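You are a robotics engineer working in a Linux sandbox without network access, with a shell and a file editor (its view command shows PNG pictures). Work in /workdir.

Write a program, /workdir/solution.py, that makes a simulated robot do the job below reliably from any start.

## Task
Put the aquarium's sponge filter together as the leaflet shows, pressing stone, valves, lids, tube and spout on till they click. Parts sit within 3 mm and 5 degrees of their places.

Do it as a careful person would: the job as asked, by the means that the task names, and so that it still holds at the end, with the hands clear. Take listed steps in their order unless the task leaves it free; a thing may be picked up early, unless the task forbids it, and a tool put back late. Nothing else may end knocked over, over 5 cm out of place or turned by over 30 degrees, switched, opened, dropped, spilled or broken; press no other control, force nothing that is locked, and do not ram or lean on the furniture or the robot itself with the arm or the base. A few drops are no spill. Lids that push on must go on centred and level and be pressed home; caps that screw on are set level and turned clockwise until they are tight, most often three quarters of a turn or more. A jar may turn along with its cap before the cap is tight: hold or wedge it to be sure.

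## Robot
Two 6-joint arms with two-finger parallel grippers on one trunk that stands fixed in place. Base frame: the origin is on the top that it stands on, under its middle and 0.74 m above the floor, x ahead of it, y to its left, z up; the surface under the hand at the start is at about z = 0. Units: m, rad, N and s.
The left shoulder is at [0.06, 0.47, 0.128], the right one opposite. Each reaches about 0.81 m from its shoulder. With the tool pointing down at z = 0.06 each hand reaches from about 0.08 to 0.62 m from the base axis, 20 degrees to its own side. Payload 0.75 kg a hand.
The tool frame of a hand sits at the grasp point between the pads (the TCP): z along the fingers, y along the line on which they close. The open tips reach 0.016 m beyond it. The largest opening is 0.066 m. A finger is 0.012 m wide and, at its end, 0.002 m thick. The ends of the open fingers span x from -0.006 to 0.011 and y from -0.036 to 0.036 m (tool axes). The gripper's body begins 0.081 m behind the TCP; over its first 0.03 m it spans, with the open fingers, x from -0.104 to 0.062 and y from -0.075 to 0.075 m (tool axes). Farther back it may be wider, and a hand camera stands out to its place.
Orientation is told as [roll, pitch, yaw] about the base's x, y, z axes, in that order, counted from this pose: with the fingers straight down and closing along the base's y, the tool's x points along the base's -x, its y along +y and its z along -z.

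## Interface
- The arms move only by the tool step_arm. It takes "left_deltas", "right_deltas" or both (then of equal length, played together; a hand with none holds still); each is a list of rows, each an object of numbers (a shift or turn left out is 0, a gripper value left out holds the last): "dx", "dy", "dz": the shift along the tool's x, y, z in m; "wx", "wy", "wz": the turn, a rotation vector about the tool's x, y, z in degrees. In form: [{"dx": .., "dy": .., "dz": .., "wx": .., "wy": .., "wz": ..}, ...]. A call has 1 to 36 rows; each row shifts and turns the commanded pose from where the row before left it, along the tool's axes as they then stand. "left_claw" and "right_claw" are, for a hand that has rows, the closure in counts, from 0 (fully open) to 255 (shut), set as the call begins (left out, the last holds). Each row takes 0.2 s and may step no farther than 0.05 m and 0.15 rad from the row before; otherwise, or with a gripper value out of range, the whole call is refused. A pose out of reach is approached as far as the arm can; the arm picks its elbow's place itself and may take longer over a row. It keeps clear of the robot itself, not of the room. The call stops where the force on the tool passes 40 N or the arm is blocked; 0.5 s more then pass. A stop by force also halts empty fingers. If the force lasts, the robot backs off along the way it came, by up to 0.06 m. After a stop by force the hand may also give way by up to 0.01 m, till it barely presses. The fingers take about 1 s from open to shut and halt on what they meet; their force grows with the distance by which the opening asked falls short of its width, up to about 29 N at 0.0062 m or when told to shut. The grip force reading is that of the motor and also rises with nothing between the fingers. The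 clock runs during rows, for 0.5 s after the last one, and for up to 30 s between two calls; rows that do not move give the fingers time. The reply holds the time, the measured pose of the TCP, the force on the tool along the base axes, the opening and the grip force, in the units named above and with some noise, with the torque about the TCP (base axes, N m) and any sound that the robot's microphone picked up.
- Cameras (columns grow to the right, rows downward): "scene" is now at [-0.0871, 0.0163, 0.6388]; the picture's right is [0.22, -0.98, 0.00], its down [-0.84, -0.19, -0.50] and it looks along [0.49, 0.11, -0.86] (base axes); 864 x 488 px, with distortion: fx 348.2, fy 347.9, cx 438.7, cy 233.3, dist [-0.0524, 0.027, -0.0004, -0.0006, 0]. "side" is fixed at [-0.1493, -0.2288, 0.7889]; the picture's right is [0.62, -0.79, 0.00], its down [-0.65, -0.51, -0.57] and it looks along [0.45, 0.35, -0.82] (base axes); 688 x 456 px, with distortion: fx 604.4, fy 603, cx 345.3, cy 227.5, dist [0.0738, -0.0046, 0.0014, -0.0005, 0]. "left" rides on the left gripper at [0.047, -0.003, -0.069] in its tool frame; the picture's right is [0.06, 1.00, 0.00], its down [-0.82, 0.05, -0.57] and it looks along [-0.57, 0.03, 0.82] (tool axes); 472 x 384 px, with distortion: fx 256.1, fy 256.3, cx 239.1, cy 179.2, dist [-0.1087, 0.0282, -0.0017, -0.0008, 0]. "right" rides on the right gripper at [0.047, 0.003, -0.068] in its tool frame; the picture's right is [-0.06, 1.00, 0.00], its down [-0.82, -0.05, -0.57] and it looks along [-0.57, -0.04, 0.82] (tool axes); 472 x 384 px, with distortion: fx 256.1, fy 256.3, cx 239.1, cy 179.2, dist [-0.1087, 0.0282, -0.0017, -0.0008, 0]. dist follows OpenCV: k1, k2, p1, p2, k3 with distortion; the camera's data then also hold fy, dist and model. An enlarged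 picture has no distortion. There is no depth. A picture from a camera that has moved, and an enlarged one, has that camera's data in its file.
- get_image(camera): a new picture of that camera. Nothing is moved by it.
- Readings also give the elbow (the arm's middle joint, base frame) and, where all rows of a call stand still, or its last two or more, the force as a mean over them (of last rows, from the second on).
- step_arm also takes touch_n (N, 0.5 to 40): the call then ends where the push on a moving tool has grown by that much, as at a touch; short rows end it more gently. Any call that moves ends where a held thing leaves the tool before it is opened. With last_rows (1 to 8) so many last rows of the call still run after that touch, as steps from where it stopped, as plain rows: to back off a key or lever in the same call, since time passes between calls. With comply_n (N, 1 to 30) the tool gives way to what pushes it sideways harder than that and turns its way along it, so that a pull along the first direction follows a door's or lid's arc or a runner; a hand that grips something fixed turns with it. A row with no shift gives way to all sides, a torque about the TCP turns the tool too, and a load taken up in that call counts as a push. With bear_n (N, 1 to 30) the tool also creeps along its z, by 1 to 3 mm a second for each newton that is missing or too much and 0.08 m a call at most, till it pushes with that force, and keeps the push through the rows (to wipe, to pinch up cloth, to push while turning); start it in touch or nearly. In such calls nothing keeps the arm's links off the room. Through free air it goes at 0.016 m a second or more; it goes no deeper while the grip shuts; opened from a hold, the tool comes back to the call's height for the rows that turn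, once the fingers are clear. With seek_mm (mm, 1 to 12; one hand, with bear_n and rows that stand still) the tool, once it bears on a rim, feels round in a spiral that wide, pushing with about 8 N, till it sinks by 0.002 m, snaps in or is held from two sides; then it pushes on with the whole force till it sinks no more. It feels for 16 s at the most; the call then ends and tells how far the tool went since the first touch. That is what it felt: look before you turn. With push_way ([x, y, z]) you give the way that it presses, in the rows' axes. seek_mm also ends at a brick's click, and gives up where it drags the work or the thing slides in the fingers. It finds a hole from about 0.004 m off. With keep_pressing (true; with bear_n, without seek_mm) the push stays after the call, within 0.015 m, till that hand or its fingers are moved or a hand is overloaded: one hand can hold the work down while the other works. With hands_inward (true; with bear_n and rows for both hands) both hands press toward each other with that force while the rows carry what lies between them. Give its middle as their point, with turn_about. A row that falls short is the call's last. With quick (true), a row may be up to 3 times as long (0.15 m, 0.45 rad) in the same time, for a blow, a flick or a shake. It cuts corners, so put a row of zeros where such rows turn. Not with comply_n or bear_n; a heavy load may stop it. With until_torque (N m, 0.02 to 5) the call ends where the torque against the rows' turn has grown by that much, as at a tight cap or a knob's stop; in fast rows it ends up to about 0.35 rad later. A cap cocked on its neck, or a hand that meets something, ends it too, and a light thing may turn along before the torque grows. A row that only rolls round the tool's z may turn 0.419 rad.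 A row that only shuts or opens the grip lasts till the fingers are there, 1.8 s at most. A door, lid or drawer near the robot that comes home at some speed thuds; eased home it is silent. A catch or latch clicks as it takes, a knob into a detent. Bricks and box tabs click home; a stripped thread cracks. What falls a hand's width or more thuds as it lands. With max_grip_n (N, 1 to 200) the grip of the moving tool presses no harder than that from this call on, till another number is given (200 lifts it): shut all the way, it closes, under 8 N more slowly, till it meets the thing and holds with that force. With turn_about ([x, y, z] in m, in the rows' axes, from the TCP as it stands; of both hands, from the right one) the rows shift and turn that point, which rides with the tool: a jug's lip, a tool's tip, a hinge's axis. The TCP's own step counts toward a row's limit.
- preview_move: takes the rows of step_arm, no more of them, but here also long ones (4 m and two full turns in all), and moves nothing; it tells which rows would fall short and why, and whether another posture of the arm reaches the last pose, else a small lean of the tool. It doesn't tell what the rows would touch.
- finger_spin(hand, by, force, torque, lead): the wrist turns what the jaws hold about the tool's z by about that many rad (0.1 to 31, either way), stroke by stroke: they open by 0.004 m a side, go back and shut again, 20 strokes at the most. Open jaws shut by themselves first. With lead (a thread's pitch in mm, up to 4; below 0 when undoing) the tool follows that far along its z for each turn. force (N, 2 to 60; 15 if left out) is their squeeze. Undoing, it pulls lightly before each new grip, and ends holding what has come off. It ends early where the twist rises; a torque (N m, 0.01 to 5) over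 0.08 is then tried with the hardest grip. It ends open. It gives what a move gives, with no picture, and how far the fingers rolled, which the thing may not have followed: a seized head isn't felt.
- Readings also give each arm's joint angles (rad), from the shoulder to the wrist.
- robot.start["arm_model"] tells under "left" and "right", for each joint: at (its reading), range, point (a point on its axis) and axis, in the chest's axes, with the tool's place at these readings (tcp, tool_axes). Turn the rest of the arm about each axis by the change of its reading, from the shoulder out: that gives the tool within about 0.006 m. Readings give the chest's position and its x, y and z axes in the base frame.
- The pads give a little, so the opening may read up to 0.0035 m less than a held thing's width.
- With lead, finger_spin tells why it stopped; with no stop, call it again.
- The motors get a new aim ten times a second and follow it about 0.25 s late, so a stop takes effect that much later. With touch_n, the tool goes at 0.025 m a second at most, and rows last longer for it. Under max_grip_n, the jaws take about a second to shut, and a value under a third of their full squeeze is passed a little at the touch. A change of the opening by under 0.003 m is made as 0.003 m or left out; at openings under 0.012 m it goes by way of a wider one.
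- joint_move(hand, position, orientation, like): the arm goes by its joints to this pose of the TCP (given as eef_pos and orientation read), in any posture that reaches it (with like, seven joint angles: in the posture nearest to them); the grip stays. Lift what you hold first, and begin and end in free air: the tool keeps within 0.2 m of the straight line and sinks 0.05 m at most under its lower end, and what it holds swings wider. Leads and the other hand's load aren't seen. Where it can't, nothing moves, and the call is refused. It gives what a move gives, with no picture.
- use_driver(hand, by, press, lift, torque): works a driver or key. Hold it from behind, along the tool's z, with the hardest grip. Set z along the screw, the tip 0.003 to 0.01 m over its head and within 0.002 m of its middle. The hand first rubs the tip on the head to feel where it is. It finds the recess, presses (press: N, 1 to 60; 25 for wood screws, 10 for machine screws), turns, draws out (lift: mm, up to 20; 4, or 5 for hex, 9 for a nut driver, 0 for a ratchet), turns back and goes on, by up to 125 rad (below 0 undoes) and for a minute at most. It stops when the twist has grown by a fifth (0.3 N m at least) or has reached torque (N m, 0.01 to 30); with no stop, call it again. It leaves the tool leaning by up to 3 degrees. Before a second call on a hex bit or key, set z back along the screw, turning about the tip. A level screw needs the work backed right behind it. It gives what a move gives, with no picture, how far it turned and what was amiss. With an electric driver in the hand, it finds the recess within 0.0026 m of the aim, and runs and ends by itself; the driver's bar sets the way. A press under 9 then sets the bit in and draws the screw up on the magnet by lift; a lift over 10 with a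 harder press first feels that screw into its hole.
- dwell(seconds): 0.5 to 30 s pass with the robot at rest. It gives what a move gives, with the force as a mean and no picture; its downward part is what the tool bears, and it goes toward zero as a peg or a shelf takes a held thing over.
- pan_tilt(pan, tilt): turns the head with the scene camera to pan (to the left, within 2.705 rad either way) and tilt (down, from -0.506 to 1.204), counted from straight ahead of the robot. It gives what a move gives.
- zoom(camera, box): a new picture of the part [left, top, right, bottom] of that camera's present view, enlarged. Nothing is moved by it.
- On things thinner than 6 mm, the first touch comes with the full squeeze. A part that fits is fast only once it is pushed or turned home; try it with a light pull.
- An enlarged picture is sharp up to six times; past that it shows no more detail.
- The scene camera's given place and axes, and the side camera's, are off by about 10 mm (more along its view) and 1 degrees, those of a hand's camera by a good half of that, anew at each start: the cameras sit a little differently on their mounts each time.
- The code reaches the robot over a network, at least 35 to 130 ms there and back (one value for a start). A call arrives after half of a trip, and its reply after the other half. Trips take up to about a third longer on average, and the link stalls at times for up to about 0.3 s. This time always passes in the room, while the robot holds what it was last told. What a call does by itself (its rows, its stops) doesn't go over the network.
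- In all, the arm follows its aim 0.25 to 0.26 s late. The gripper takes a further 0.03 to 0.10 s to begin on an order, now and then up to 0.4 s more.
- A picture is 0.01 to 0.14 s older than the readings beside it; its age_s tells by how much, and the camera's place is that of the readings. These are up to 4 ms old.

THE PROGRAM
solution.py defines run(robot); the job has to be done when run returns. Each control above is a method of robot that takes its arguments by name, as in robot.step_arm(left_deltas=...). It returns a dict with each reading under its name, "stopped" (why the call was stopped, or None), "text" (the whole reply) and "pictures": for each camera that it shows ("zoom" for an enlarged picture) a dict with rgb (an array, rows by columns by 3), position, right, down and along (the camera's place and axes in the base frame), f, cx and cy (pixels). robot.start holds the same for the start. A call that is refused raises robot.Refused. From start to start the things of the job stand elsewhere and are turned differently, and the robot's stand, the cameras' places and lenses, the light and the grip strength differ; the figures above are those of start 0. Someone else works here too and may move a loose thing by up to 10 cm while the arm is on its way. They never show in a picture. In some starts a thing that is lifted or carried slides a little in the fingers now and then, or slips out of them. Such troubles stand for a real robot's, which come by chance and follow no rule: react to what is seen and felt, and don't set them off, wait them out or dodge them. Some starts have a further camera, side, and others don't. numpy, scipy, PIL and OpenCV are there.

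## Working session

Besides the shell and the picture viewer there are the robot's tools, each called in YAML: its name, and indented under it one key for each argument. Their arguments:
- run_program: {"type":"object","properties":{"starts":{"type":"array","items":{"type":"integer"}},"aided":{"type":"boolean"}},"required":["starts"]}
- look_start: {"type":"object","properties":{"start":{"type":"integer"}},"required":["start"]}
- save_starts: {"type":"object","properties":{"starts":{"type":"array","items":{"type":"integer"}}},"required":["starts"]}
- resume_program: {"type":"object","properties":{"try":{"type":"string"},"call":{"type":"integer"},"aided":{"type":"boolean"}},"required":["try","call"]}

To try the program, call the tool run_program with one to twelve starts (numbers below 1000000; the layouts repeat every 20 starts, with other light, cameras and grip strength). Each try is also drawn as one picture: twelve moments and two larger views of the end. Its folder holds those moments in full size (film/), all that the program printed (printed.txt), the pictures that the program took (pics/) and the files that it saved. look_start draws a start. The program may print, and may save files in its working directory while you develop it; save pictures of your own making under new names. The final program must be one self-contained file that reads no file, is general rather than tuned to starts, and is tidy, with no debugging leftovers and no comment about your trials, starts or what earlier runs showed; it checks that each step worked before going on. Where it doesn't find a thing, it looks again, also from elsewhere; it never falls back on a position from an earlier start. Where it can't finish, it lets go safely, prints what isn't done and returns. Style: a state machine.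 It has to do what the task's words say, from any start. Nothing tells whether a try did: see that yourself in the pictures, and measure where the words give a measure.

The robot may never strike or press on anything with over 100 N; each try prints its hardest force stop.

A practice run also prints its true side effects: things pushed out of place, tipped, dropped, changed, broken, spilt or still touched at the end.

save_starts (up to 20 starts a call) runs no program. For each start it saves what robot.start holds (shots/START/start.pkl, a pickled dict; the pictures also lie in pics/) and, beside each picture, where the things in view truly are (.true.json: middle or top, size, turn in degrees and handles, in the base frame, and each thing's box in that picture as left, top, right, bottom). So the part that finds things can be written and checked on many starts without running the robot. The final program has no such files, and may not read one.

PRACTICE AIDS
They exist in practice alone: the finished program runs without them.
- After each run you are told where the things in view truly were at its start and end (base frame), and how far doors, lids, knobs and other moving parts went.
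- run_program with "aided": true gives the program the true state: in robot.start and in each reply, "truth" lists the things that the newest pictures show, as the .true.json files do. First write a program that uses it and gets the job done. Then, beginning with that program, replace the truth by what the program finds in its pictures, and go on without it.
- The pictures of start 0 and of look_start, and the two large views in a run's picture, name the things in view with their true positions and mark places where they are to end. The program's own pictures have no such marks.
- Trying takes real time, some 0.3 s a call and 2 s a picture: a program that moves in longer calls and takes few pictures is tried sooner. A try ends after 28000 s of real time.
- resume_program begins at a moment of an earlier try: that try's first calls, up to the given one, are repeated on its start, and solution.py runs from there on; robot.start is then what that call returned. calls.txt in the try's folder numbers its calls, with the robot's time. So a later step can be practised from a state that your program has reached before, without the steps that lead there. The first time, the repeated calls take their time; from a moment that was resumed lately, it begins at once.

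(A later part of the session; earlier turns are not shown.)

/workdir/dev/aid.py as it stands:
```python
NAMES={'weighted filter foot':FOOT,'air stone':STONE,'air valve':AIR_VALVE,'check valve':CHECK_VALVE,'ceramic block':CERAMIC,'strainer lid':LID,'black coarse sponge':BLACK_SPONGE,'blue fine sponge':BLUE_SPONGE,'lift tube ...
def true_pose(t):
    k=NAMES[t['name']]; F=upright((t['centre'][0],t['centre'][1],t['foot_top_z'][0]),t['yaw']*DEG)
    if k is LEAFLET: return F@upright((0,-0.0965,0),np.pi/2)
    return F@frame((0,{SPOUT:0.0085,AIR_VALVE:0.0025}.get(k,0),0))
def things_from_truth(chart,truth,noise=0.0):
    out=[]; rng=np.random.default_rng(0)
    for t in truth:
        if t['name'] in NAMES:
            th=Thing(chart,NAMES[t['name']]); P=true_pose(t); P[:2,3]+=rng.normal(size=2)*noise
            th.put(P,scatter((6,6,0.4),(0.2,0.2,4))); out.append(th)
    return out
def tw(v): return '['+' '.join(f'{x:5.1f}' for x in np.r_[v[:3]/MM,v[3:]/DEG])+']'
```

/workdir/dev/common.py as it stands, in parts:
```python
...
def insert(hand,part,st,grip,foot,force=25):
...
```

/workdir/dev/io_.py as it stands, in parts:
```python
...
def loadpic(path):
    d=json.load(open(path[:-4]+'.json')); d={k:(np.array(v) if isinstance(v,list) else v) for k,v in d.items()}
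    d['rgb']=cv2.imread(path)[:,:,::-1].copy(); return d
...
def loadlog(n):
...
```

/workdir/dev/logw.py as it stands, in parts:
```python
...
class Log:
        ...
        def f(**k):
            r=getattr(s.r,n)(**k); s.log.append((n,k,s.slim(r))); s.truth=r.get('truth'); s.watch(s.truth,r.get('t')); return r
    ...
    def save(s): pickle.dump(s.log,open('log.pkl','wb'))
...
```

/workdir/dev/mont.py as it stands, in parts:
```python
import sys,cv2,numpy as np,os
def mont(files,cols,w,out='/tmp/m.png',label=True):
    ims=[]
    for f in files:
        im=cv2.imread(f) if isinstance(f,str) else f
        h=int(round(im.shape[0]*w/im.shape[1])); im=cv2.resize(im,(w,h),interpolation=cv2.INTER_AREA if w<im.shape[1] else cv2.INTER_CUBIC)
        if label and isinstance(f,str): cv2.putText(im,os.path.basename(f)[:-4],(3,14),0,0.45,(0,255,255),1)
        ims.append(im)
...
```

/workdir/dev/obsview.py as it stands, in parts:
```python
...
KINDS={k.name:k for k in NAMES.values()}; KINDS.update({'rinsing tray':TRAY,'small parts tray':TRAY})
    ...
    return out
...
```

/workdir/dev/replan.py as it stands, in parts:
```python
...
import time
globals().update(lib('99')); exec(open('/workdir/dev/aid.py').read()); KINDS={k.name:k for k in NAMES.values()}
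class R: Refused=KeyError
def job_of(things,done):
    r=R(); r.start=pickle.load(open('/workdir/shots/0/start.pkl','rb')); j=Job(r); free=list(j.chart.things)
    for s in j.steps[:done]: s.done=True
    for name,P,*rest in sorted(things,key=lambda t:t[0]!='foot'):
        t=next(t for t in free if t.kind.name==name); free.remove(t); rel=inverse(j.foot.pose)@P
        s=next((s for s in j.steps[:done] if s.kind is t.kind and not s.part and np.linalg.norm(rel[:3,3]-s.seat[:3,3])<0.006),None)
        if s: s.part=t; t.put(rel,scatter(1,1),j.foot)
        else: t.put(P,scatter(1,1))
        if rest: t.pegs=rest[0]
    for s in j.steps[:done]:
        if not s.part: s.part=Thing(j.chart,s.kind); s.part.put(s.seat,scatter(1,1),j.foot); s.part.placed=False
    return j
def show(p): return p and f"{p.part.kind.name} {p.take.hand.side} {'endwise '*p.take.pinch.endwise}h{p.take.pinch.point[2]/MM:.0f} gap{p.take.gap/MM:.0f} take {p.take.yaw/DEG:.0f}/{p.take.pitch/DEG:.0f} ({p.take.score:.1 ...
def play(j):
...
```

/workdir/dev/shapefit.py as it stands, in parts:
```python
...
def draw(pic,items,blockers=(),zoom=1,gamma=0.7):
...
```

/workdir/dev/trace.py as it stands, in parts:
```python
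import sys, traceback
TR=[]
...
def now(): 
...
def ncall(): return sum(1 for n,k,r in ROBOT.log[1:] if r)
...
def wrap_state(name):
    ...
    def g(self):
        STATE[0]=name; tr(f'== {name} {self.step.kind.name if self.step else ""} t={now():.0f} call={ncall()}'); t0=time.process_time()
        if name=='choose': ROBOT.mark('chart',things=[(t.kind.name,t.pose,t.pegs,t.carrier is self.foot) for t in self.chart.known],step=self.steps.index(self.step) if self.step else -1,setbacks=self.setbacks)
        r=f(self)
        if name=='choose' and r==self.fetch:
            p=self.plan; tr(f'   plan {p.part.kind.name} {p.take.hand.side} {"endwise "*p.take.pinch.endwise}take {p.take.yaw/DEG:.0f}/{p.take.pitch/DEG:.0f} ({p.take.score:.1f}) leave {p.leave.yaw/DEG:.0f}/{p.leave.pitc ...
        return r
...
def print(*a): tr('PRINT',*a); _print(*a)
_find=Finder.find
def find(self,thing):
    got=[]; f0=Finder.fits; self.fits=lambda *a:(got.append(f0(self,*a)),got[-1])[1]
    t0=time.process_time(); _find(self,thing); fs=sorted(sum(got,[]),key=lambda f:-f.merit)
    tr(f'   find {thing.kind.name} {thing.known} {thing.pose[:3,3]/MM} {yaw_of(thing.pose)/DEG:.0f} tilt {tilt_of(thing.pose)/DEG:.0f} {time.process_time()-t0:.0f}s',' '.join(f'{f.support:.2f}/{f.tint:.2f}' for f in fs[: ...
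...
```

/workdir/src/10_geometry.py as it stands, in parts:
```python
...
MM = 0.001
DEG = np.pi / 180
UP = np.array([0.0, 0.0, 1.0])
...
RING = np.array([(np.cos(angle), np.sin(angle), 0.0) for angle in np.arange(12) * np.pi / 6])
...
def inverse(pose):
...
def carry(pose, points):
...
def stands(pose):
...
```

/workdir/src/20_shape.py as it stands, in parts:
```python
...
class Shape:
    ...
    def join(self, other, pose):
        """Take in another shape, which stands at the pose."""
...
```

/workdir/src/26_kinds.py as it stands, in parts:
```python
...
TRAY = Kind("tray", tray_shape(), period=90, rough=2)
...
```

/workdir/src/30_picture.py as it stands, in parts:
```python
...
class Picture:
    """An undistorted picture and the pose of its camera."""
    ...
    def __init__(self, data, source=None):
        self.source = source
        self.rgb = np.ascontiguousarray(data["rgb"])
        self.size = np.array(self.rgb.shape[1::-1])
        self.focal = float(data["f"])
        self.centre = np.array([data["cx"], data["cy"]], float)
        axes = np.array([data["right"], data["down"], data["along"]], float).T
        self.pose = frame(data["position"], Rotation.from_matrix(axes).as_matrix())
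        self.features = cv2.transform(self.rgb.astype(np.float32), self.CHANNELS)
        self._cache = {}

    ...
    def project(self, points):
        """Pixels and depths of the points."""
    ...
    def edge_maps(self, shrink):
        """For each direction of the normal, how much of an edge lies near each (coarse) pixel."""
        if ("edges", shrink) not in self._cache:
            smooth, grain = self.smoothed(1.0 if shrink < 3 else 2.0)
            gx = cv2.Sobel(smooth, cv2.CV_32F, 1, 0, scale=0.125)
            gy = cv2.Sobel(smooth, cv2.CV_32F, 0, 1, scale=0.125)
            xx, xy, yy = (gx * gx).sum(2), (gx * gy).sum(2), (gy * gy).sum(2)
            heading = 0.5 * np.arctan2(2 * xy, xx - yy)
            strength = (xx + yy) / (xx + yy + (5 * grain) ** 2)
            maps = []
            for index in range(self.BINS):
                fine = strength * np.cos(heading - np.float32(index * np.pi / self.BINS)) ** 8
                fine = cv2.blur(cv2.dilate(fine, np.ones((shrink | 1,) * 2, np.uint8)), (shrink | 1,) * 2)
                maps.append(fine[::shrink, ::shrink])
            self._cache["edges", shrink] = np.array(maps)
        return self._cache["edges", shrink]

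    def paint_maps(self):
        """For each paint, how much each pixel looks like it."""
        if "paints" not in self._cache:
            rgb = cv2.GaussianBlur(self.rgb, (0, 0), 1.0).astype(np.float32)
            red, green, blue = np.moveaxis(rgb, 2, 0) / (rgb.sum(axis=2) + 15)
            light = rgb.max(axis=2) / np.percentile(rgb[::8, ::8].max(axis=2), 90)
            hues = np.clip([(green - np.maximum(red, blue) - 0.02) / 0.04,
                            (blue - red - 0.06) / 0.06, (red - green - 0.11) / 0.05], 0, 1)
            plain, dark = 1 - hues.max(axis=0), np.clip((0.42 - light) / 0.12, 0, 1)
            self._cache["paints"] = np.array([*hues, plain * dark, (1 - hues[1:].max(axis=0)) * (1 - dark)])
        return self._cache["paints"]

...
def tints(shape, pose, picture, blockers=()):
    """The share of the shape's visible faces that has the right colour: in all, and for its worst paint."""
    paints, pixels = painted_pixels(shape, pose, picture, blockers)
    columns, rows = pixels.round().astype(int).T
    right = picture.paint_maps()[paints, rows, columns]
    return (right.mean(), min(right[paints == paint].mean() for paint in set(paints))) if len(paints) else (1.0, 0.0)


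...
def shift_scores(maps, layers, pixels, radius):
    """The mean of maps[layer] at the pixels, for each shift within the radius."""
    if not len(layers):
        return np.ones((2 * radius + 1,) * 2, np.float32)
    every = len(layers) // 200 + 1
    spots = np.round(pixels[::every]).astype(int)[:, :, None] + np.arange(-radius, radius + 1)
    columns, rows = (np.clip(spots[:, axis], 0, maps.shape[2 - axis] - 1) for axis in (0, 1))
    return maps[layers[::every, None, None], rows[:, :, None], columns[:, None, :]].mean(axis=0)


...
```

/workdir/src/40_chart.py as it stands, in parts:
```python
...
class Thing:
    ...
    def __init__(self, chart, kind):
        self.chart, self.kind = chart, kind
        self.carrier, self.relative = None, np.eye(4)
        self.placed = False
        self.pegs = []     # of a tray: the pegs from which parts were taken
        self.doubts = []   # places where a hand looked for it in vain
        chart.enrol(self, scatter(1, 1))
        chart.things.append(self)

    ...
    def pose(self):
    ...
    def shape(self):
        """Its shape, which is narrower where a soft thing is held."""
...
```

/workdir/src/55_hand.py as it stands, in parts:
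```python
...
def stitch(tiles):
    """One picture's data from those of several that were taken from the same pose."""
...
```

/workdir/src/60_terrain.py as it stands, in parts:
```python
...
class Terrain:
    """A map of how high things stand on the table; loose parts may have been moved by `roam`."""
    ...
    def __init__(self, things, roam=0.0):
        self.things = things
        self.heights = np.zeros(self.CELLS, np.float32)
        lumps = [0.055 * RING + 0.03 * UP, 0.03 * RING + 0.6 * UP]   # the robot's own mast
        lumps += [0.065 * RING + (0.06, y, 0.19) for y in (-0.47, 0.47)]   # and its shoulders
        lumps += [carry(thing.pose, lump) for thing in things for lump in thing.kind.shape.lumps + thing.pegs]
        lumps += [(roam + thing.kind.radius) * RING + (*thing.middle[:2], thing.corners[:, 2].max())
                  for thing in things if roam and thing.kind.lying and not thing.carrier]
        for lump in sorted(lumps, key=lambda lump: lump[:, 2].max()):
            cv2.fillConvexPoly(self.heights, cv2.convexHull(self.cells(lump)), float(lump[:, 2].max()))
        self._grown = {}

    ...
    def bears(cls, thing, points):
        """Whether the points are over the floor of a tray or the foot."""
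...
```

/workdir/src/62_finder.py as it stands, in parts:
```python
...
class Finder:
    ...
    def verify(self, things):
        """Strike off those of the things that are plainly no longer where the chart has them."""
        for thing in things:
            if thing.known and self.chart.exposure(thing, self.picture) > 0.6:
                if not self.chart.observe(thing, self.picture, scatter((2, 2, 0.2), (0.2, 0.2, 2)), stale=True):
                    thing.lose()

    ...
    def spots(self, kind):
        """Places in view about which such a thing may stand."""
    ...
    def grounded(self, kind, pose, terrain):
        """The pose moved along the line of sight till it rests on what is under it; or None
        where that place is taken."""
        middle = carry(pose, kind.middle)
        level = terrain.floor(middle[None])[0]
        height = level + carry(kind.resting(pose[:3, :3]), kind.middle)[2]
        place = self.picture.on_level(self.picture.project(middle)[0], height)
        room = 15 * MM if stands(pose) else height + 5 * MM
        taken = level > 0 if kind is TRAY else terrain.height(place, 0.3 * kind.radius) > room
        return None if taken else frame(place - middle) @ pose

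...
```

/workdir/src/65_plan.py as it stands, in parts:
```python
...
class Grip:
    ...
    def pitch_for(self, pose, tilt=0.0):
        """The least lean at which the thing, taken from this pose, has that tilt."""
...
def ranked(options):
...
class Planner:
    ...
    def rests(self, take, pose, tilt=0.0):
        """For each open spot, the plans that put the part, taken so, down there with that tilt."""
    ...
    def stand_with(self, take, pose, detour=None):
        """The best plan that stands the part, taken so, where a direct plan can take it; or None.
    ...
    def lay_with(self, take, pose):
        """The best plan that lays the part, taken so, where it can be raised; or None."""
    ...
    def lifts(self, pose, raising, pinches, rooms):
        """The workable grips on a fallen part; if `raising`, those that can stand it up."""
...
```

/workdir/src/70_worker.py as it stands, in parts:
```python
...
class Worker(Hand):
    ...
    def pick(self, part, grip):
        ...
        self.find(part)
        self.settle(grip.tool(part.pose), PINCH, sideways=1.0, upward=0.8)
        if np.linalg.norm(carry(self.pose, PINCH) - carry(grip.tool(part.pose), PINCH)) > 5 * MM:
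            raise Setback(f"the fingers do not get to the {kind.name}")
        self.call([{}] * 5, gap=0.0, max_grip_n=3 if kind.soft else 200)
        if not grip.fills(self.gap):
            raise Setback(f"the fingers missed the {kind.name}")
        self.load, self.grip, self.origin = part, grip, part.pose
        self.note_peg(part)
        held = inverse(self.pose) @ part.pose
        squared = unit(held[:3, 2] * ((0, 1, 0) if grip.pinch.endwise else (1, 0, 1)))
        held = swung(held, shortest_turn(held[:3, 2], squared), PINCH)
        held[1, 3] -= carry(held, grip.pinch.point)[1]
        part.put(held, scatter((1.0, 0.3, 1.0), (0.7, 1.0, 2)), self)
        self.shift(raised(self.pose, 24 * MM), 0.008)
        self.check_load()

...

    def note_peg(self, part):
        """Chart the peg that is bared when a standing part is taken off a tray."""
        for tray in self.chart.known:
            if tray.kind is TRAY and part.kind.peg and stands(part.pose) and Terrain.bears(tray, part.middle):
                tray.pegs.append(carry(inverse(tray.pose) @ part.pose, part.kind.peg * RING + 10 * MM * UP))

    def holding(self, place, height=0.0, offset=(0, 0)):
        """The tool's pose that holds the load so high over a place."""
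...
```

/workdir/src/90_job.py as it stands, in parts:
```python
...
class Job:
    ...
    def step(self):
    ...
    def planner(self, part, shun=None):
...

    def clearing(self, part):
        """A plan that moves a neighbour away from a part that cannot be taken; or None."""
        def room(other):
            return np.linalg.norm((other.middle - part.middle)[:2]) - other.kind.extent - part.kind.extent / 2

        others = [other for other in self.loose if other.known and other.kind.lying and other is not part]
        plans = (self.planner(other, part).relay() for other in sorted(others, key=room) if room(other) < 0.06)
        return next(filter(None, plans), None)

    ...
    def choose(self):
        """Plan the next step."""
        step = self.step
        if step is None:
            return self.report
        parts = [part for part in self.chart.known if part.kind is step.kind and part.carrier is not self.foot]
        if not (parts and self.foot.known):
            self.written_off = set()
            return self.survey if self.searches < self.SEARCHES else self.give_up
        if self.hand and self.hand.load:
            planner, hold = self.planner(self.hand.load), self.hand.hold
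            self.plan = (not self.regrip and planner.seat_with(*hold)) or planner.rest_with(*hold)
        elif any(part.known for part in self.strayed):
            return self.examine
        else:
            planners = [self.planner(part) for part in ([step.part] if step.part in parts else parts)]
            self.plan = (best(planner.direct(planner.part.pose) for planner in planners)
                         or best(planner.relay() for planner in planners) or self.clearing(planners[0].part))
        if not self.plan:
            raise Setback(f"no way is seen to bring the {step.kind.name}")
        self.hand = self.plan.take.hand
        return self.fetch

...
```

```bash
cd /workdir; cat > /tmp/e.py <<'E'
import sys; sys.path.insert(0,'/workdir/dev'); from sub import sub
S='src/30_picture.py'
sub(S,'maps.append(fine[::shrink, ::shrink])','maps.append(fine[::shrink, ::shrink].astype(np.float16))')
sub(S,'''            self._cache["paints"] = np.array([*hues, plain * dark, (1 - hues[1:].max(axis=0)) * (1 - dark)])''','''            pale = (1 - hues[1:].max(axis=0)) * (1 - dark)
            self._cache["paints"] = np.array([*hues, plain * dark, pale], np.float16)''')
sub(S,'columns[:, None, :]].mean(axis=0)','columns[:, None, :]].mean(axis=0, dtype=np.float32)')
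sub(S,'right = picture.paint_maps()[paints, rows, columns]','right = picture.paint_maps()[paints, rows, columns].astype(float)')
sub('dev/trace.py','_find(self,thing); fs=','_find(self,thing); del self.fits; fs=')
sub('dev/trace.py','''t={now():.0f} call={ncall()}')''','''t={now():.0f} call={ncall()} mem={resource.getrusage(0).ru_maxrss>>10}')''')
sub('dev/trace.py','import sys, traceback','import sys, traceback, resource')
sub('dev/trace.py','''        r=f(self)''','''        if name=='survey': ROBOT.save(); open('trace.txt','w').write('\\n'.join(TR)+'\\n')
        r=f(self)''')
E
python3 /tmp/e.py; ls runs/021_start49/film; cat > /tmp/st.py <<'E'
import cv2,glob,json,numpy as np
from mont import mont
fs=sorted(glob.glob('/workdir/runs/021_start49/pics/*.png')); ims=[]
big=[f for f in fs if 'zoom' in f and abs(json.load(open(f[:-3]+'json'))['position'][2]-0.64)<0.05]
pan=[big[i:i+9] for i in range(0,len(big),9)]; print(len(pan))
for p in pan:
    im=cv2.imread(p[4]); a=cv2.imread(p[1]); im=np.hstack([cv2.resize(a,im.shape[1::-1]),im]); cv2.putText(im,p[0][-12:-9],(5,40),0,1.3,(0,255,255),3); ims.append(im)
mont(ims,4,500)
E
cd dev; python3 - < /tmp/st.py
```

```text
00_0s.png
01_56s.png
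02_73s.png
03_140s.png
04_178s.png
05_241s.png
06_292s.png
07_377s.png
08_455s.png
09_576s.png
10_685s.png
11_809s.png
15
```

View /tmp/m.png

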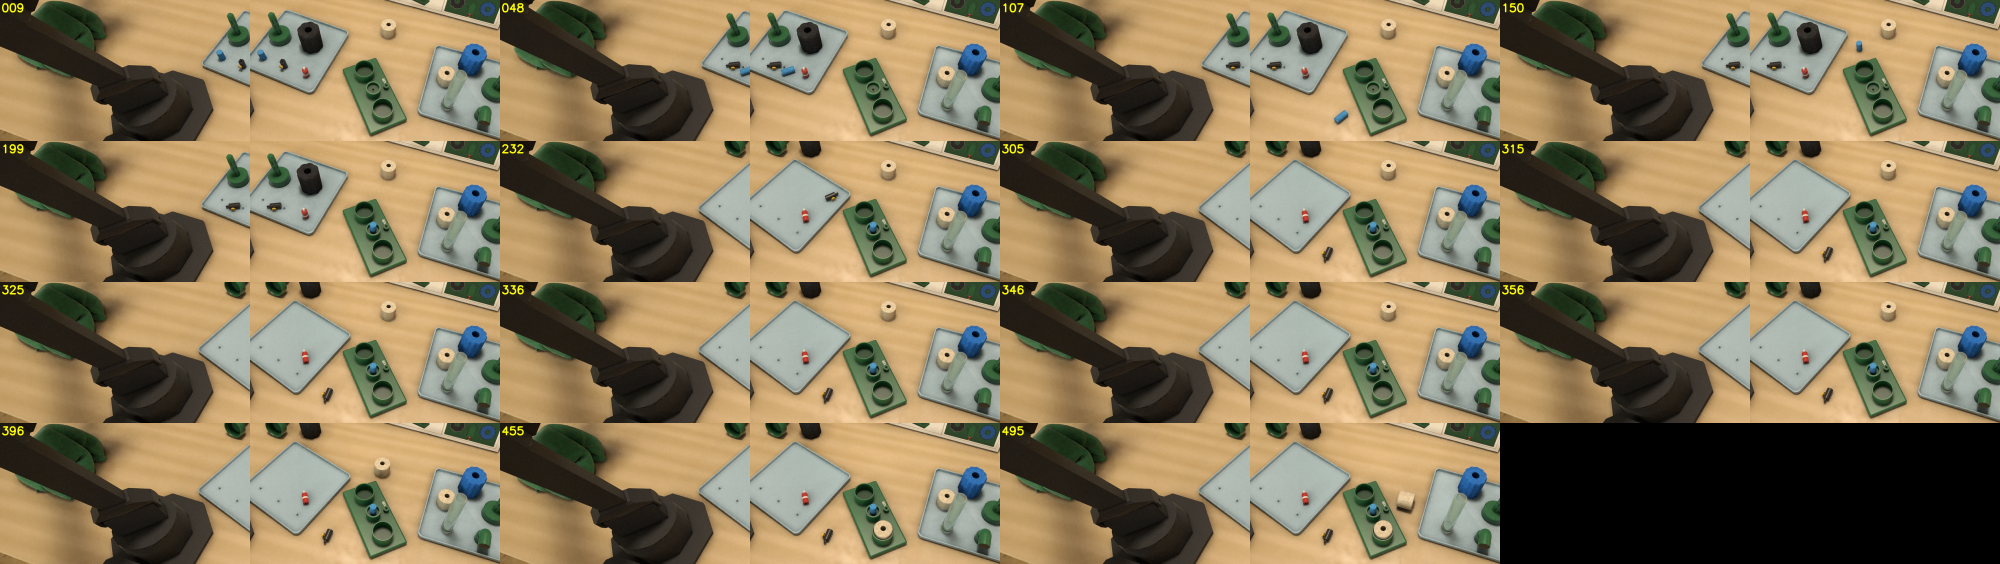

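```bash
cd /workdir; cat > /tmp/e.py <<'E'
import sys; sys.path.insert(0,'/workdir/dev'); from sub import sub
W='src/70_worker.py'
sub(W,'''        self.note_peg(part)
''','')
sub(W,'''
    def note_peg(self, part):
        """Chart the peg that is bared when a standing part is taken off a tray."""
        for tray in self.chart.known:
            if tray.kind is TRAY and part.kind.peg and stands(part.pose) and Terrain.bears(tray, part.middle):
                tray.pegs.append(carry(inverse(tray.pose) @ part.pose, part.kind.peg * RING + 10 * MM * UP))
''','')
J='src/90_job.py'
sub(J,'''    def clearing(self, part):''','''    def chart_pegs(self):
        """Note the trays' pegs, which stand under the parts that have not been touched yet."""
        for tray, part in itertools.product(self.chart.known, repeat=2):
            if tray.kind is TRAY and part.kind.peg and stands(part.pose) and Terrain.bears(tray, part.middle):
                tray.pegs[part] = carry(inverse(tray.pose) @ part.pose, part.kind.peg * RING + 10 * MM * UP)

    def clearing(self, part):''')
sub(J,'''        if self.hand and self.hand.load:
            planner, hold''','''        if not self.hand:
            self.chart_pegs()
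        if self.hand and self.hand.load:
            planner, hold''')
sub('src/40_chart.py','''        self.pegs = []     # of a tray: the pegs from which parts were taken''','''        self.pegs = {}     # of a tray: the peg on which each part waited''')
sub('src/60_terrain.py','''for thing in things for lump in thing.kind.shape.lumps + thing.pegs]''','''for thing in things
                  for lump in (*thing.kind.shape.lumps, *thing.pegs.values())]''')
sub('src/62_finder.py','room = 15 * MM if','room = 17 * MM if')
sub('dev/trace.py','t.pose,t.pegs,t.carrier','t.pose,list(t.pegs.values()),t.carrier')
sub('dev/replan.py','t.pegs=rest[0]','t.pegs=dict(enumerate(rest[0]))')
sub('dev/replan.py',"    return j\n","    j.hand=j.hands[0]; return j\n")
E
python3 /tmp/e.py; for s in 55; do grep -E "^== (search|give|push|examine)|!!|PRINT|find |plan " runs/021_start$s/trace.txt | grep -v "thud\|snap" | cut -c1-170 | sed -n 16,75p; done
```

```text
   plan air stone left take 0/0 (-0.1) leave -60/0 (-2.9) spot None 0s
PRINT dropped air stone T(180,226,b0,tilt90,yaw1)
PRINT Setback: the air stone is no longer in the fingers
   find air stone True [152.51 225.14   7.46] 0 tilt 88 1s 0.81/0.73 0.81/0.73 0.81/0.74 T(180,226,b0,tilt90,yaw1)
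== examine air stone t=84 call=48
   find air stone True [192.99 230.76   5.57] 179 tilt 89 1s 0.85/0.76 0.85/0.76 0.84/0.75 T(180,226,b0,tilt90,yaw1)
   plan check valve left take -30/0 (-0.7) leave -90/0 (-0.0) spot (array([100., 110.,   0.]), 0) 7s
PRINT dropped check valve T(307,225,b0,tilt90,yaw174)
PRINT Setback: the check valve is no longer in the fingers
   find check valve True [283.02 225.05   5.47] -7 tilt 88 2s 0.76/0.96 0.76/0.96 0.63/0.91 T(307,225,b0,tilt90,yaw174)
== examine air stone t=157 call=85
   find check valve True [284.51 225.21   4.5 ] -7 tilt 90 2s 0.71/0.93 0.71/0.93 0.67/0.90 T(307,225,b0,tilt90,yaw174)
   plan air stone left endwise take 270/0 (-1.7) leave -60/0 (-0.0) spot (array([173.42, 197.75,   7.49]), 89) 11s
   plan air stone left take -151/-30 (-5.9) leave 0/57 (-3.5) spot (array([150., 140.,   0.]), 0) 10s
   plan air stone left take -75/0 (-0.0) leave -45/0 (-2.8) spot None 0s
PRINT Setback: the air stone stands on its head
PRINT Setback: no way is seen to bring the air stone
PRINT Setback: no way is seen to bring the air stone
PRINT Setback: no way is seen to bring the air stone
== give_up air stone t=373 call=212
PRINT SKIPPED air stone
   plan air valve left take -0/0 (-0.1) leave 102/0 (-3.3) spot None 0s
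PRINT dropped air valve T(262,307,b4,tilt90,yaw95)
PRINT Setback: the air valve is no longer in the fingers
   find air valve True [265.05 286.71   8.67] -89 tilt 90 75s 0.71/0.83 0.71/0.83 0.59/0.76 T(262,307,b4,tilt90,yaw95)
== examine air valve t=437 call=260
   find air valve True [264.61 285.81   8.33] -87 tilt 89 4s 0.77/0.63 0.77/0.63 0.72/0.64 T(262,307,b4,tilt90,yaw95)
   plan air valve left endwise take 183/-12 (-3.4) leave -90/-12 (-0.7) spot (array([267.  , 172.52,   6.95]), 89) 12s
PRINT Setback: no way is seen to bring the air valve
PRINT Setback: no way is seen to bring the air valve
PRINT Setback: no way is seen to bring the air valve
PRINT Setback: no way is seen to bring the air valve
PRINT Setback: no way is seen to bring the air valve
== give_up air valve t=598 call=356
PRINT SKIPPED air valve
   plan ceramic block left take 30/0 (-0.2) leave -60/0 (-7.8) spot None 1s
   plan ceramic block left take -30/0 (-6.9) leave -45/0 (-7.8) spot None 0s
PRINT dropped ceramic block T(320,17,b-2,tilt35,yaw-79)
PRINT Setback: the ceramic block is no longer in the fingers
   find ceramic block True [257.06  32.41  19.84] -91 tilt 88 36s 0.68/1.00 0.68/1.00 0.66/0.96 T(289,88,b12,tilt0,yaw180)
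== examine ceramic block t=746 call=469
   find ceramic block False [313.36   7.42  -0.  ] 0 tilt 0 1s  T(320,17,b-2,tilt35,yaw-79)
PRINT Setback: the ceramic block is not where it seemed to be
   find ceramic block True [257.15  32.87  20.09] -91 tilt 88 39s 0.69/1.00 0.69/1.00 0.71/0.96 T(289,88,b12,tilt0,yaw180)
== examine ceramic block t=800 call=490
   find ceramic block False [310.61   5.86  -0.  ] 0 tilt 0 1s  T(320,17,b-2,tilt35,yaw-79)
PRINT Setback: the ceramic block is not where it seemed to be
   find ceramic block True [257.44  32.75  20.07] -91 tilt 88 39s 0.67/1.00 0.67/1.00 0.66/0.96 T(289,88,b12,tilt0,yaw180)
== examine ceramic block t=856 call=511
   find ceramic block False [305.58   6.59  -0.  ] 0 tilt 0 1s  T(320,17,b-2,tilt35,yaw-79)
PRINT Setback: the ceramic block is not where it seemed to be
   find ceramic block True [302.63   3.22  29.54] 32 tilt 113 38s 0.70/0.97 0.70/0.97 0.66/0.96 T(320,17,b-2,tilt35,yaw-79)
== examine ceramic block t=908 call=532
   find ceramic block False [326.61  24.34  -0.  ] 0 tilt 0 1s  T(320,17,b-2,tilt35,yaw-79)
PRINT Setback: the ceramic block is not where it seemed to be
   find ceramic block True [302.89   2.39  27.87] 35 tilt 109 51s 0.67/0.97 0.67/0.97 0.66/0.96 T(320,17,b-2,tilt35,yaw-79)
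== examine ceramic block t=960 call=553
   find ceramic block False [317.14  18.57  -0.  ] 0 tilt 0 1s  T(320,17,b-2,tilt35,yaw-79)
PRINT Setback: the ceramic block is not where it seemed to be
== give_up ceramic block t=1000 call=560
```

```bash
cd /workdir/dev; cat > /tmp/st.py <<'E'
from replan import *
C=[k for n,k,r in loadlog('21_55') if n=='chart']
print([(i,c['step'],c['setbacks']) for i,c in enumerate(C)][:24])
for i in (2,8,15):
    c=C[i]; j=job_of([(a,P,pg) for a,P,pg,f in c['things']],c['step']); part=next(t for t in j.loose if t.known and t.kind is j.step.kind)
    P=j.planner(part); pose=part.pose; print(i,part.kind.name,(part.middle/MM).round(),pose[:3,2].round(2),'foot',(j.foot.middle/MM).round())
    for raising in (True,False):
        L=ranked(P.lifts(pose,raising,part.kind.lying.pinches,(22,10))); print('  lifts',raising,len(L),[(g.hand.side[0],round(g.yaw/DEG),round(g.pitch/DEG),g.pinch.endwise,round(g.score,1)) for g in L[:4]])
        for g in L[:2]:
            R_=list(P.rests(g,pose,0 if raising else part.kind.lying.tilt)); print('     rests',[len(x) for x in R_], 'end pitch',round(g.pitch_for(pose,0 if raising else part.kind.lying.tilt)/DEG), show(P.stand_with(g,pose,6) if raising else P.lay_with(g,pose)))
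    print('  spots',[tuple((s[:2]/MM).round().astype(int).tolist()) for s in P.spots(j.hands[0],part.kind.extent)])
E
python3 - < /tmp/st.py 2>&1 | cut -c1-260
```

```text
[(0, 0, 0), (1, 0, 1), (2, 0, 1), (3, 0, 2), (4, 0, 2), (5, 0, 2), (6, 0, 2), (7, 0, 3), (8, 0, 4), (9, 0, 5), (10, 1, 0), (11, 1, 1), (12, 1, 1), (13, 1, 1), (14, 1, 2), (15, 1, 3), (16, 1, 4), (17, 1, 5), (18, 3, 0), (19, 4, 0), (20, 4, 1), (21, 4, 2), (22, 
2 air stone [177. 231.   6.] [-1.    0.01  0.02] foot [333.  96.  20.]
  lifts True 0 []
  lifts False 0 []
  spots [(330, 180), (300, 180), (270, 180), (350, 200), (380, 200), (320, 210), (240, 170), (270, 210), (190, 100), (170, 180), (100, 170), (130, 240), (160, 30), (120, 90), (370, 30), (150, -40)]
8 air stone [149. 138.  16.] [-0.  0. -1.] foot [337.  94.  20.]
  lifts True 0 []
  lifts False 122 [('r', 90, 42, False, np.float64(-4.8)), ('r', 135, 42, False, np.float64(-4.9)), ('l', -135, 42, False, np.float64(-5.0)), ('l', 0, 42, False, np.float64(-5.1))]
     rests [0, 0, 0, 0, 0, 0, 0, 0, 0, 0, 0, 0, 0, 0, 0, 0] end pitch -48 None
     rests [0, 0, 0, 0, 0, 0, 0, 0, 0, 0, 0, 0, 0, 0, 0, 0] end pitch -48 None
  spots [(330, 180), (280, 180), (360, 200), (250, 170), (220, 150), (250, 200), (200, 120), (220, 180), (150, 170), (160, 240), (190, 50), (130, 100), (140, 0), (380, 30), (100, 280), (170, 310)]
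15 air valve [248. 171.   5.] [-1.   -0.    0.03] foot [337.  94.  20.]
  lifts True 0 []
  lifts False 0 []
  spots [(370, 200), (250, 170), (220, 180), (240, 200), (200, 200), (170, 220), (140, 220), (110, 210), (190, 60), (100, 140), (140, 10), (150, 290), (100, 70), (400, 30), (140, -60), (100, -120)]
```

```bash
cd /workdir/dev; cat > /tmp/st.py <<'E'
from obsview import *
ims=[]
for run,kind,stp in (('21_55','ceramic block',4),('21_54','blue sponge',8)):
    zs=[]; cnt=0; pan=None
    for n,k,r in loadlog(run):
        if n=='zoom':
            zs.append(r['pictures']['zoom'])
            if k['camera']=='scene': pan=zs[-9:]
            else: last=zs[-1]
        if n=='obs' and k['side']=='scene' and k['kind']==kind and k['step']==stp and not stands(k['post']) and cnt<1:
            p=Picture(stitch([loadpic(z['file']) for z in pan])); p.pose=k['camera']; im=draw(p,[(KINDS[kind].shape,k['post'])]); u=p.project(k['post'][:3,3])[0].astype(int); ims.append(im[u[1]-160:u[1]+160,u[0]-200:u[0]+200]); cnt=1; at=len(zs)
        if n=='chart' and cnt==1 and len(zs)>at: cnt=2; ims.append(cv2.cvtColor(loadpic(last['file'])['rgb'],cv2.COLOR_RGB2BGR)); print(run,last['file'])
mont(ims,4,450)
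E
python3 - < /tmp/st.py; grep -E "^== (search|give|push|examine)|!!|PRINT|find |plan " ../runs/021_start54/trace.txt | grep -v "thud\|snap" | cut -c1-170 | sed -n 16,75p | tail -n 26
```

```text
21_55 /workdir/runs/021_start55/pics/515_zoom.png
PRINT dropped blue sponge T(346,21,b-1,tilt25,yaw-92)
PRINT Setback: the blue sponge is no longer in the fingers
   find blue sponge False [352.56  20.33  -0.  ] 7 tilt 0 4s  T(346,21,b-1,tilt25,yaw-92)
== search blue sponge t=1107 call=784
   find blue sponge True [388.78  12.83  35.82] -175 tilt 94 4s 0.79/0.99 0.79/0.99 0.79/0.98 T(346,21,b-1,tilt25,yaw-92)
== examine blue sponge t=1132 call=791
   find blue sponge False [363.02  14.2    0.  ] 23 tilt 0 1s  T(346,21,b-1,tilt25,yaw-92)
PRINT Setback: the blue sponge is not where it seemed to be
   find blue sponge False [352.57  20.33  -0.  ] 7 tilt 0 18s  T(346,21,b-1,tilt25,yaw-92)
== search blue sponge t=1156 call=812
   find blue sponge False [352.57  20.33  -0.  ] 7 tilt 0 0s  T(346,21,b-1,tilt25,yaw-92)
   find blue sponge False [352.57  20.33  -0.  ] 7 tilt 0 0s  T(346,21,b-1,tilt25,yaw-92)
PRINT Setback: the left arm finds no free way
   find blue sponge False [352.57  20.33  -0.  ] 7 tilt 0 4s  T(346,21,b-1,tilt25,yaw-92)
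== give_up blue sponge t=1202 call=836
PRINT SKIPPED blue sponge
   find blue sponge False [352.57  20.33  -0.  ] 7 tilt 0 4s  T(346,21,b-1,tilt25,yaw-92)
== search lift tube t=1215 call=846
   find blue sponge True [389.38  10.71  35.03] -175 tilt 94 4s 0.89/0.99 0.89/0.99 0.83/0.98 T(346,21,b-1,tilt25,yaw-92)
== examine lift tube t=1240 call=853
   find blue sponge False [367.83  11.69   0.  ] 23 tilt 0 1s  T(346,21,b-1,tilt25,yaw-92)
PRINT Setback: the blue sponge is not where it seemed to be
   find blue sponge False [365.17  25.7   -0.  ] 0 tilt 0 4s  T(346,21,b-1,tilt25,yaw-92)
== search lift tube t=1262 call=874
   find blue sponge False [365.17  25.7   -0.  ] 0 tilt 0 0s  T(346,21,b-1,tilt25,yaw-92)
   find blue sponge False [365.17  25.7   -0.  ] 0 tilt 0 0s  T(346,21,b-1,tilt25,yaw-92)
```

View /tmp/m.png

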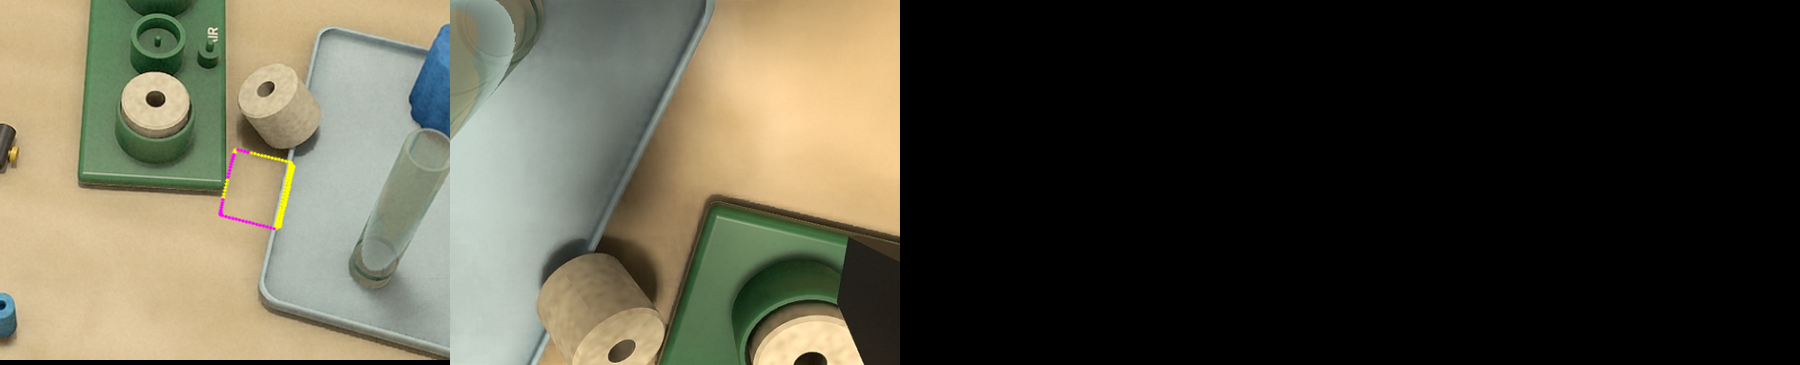

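```bash
cd /workdir; ls; ls src dev; wc -l src/*
```

```text
bak
dev
pics
runs
shots
solution.py
src
start0
dev:
aid.py
an1.py
an2.py
an3.py
an4.py
an5.py
base.py
bench.py
build.py
calib.py
calib2.py
calib3.py
calib4.py
calview.py
close.py
common.py
drift2.py
drops.py
e10.py
e11.py
e5.py
e6.py
e7.py
e8.py
e9.py
exp_drop.py
fallen.py
fit_finger.py
fit_foot.py
fit_parts.py
geom.py
ident.py
ident2.py
io_.py
kin0.py
leaf.py
logw.py
models.py
mont.py
moves.py
near.py
obsview.py
paints.py
plan0.py
plot.py
replan.py
shapefit.py
squash.py
steps.py
stiff.py
stiff2.py
sub.py
sup.py
surv.py
trace.py

src:
10_geometry.py
20_shape.py
25_parts.py
26_kinds.py
30_picture.py
40_chart.py
50_arm.py
55_hand.py
60_terrain.py
62_finder.py
65_plan.py
70_worker.py
90_job.py
   113 src/10_geometry.py
   176 src/20_shape.py
   151 src/25_parts.py
   121 src/26_kinds.py
   311 src/30_picture.py
   175 src/40_chart.py
   198 src/50_arm.py
   204 src/55_hand.py
    89 src/60_terrain.py
   128 src/62_finder.py
   220 src/65_plan.py
   353 src/70_worker.py
   234 src/90_job.py
  2473 total
```

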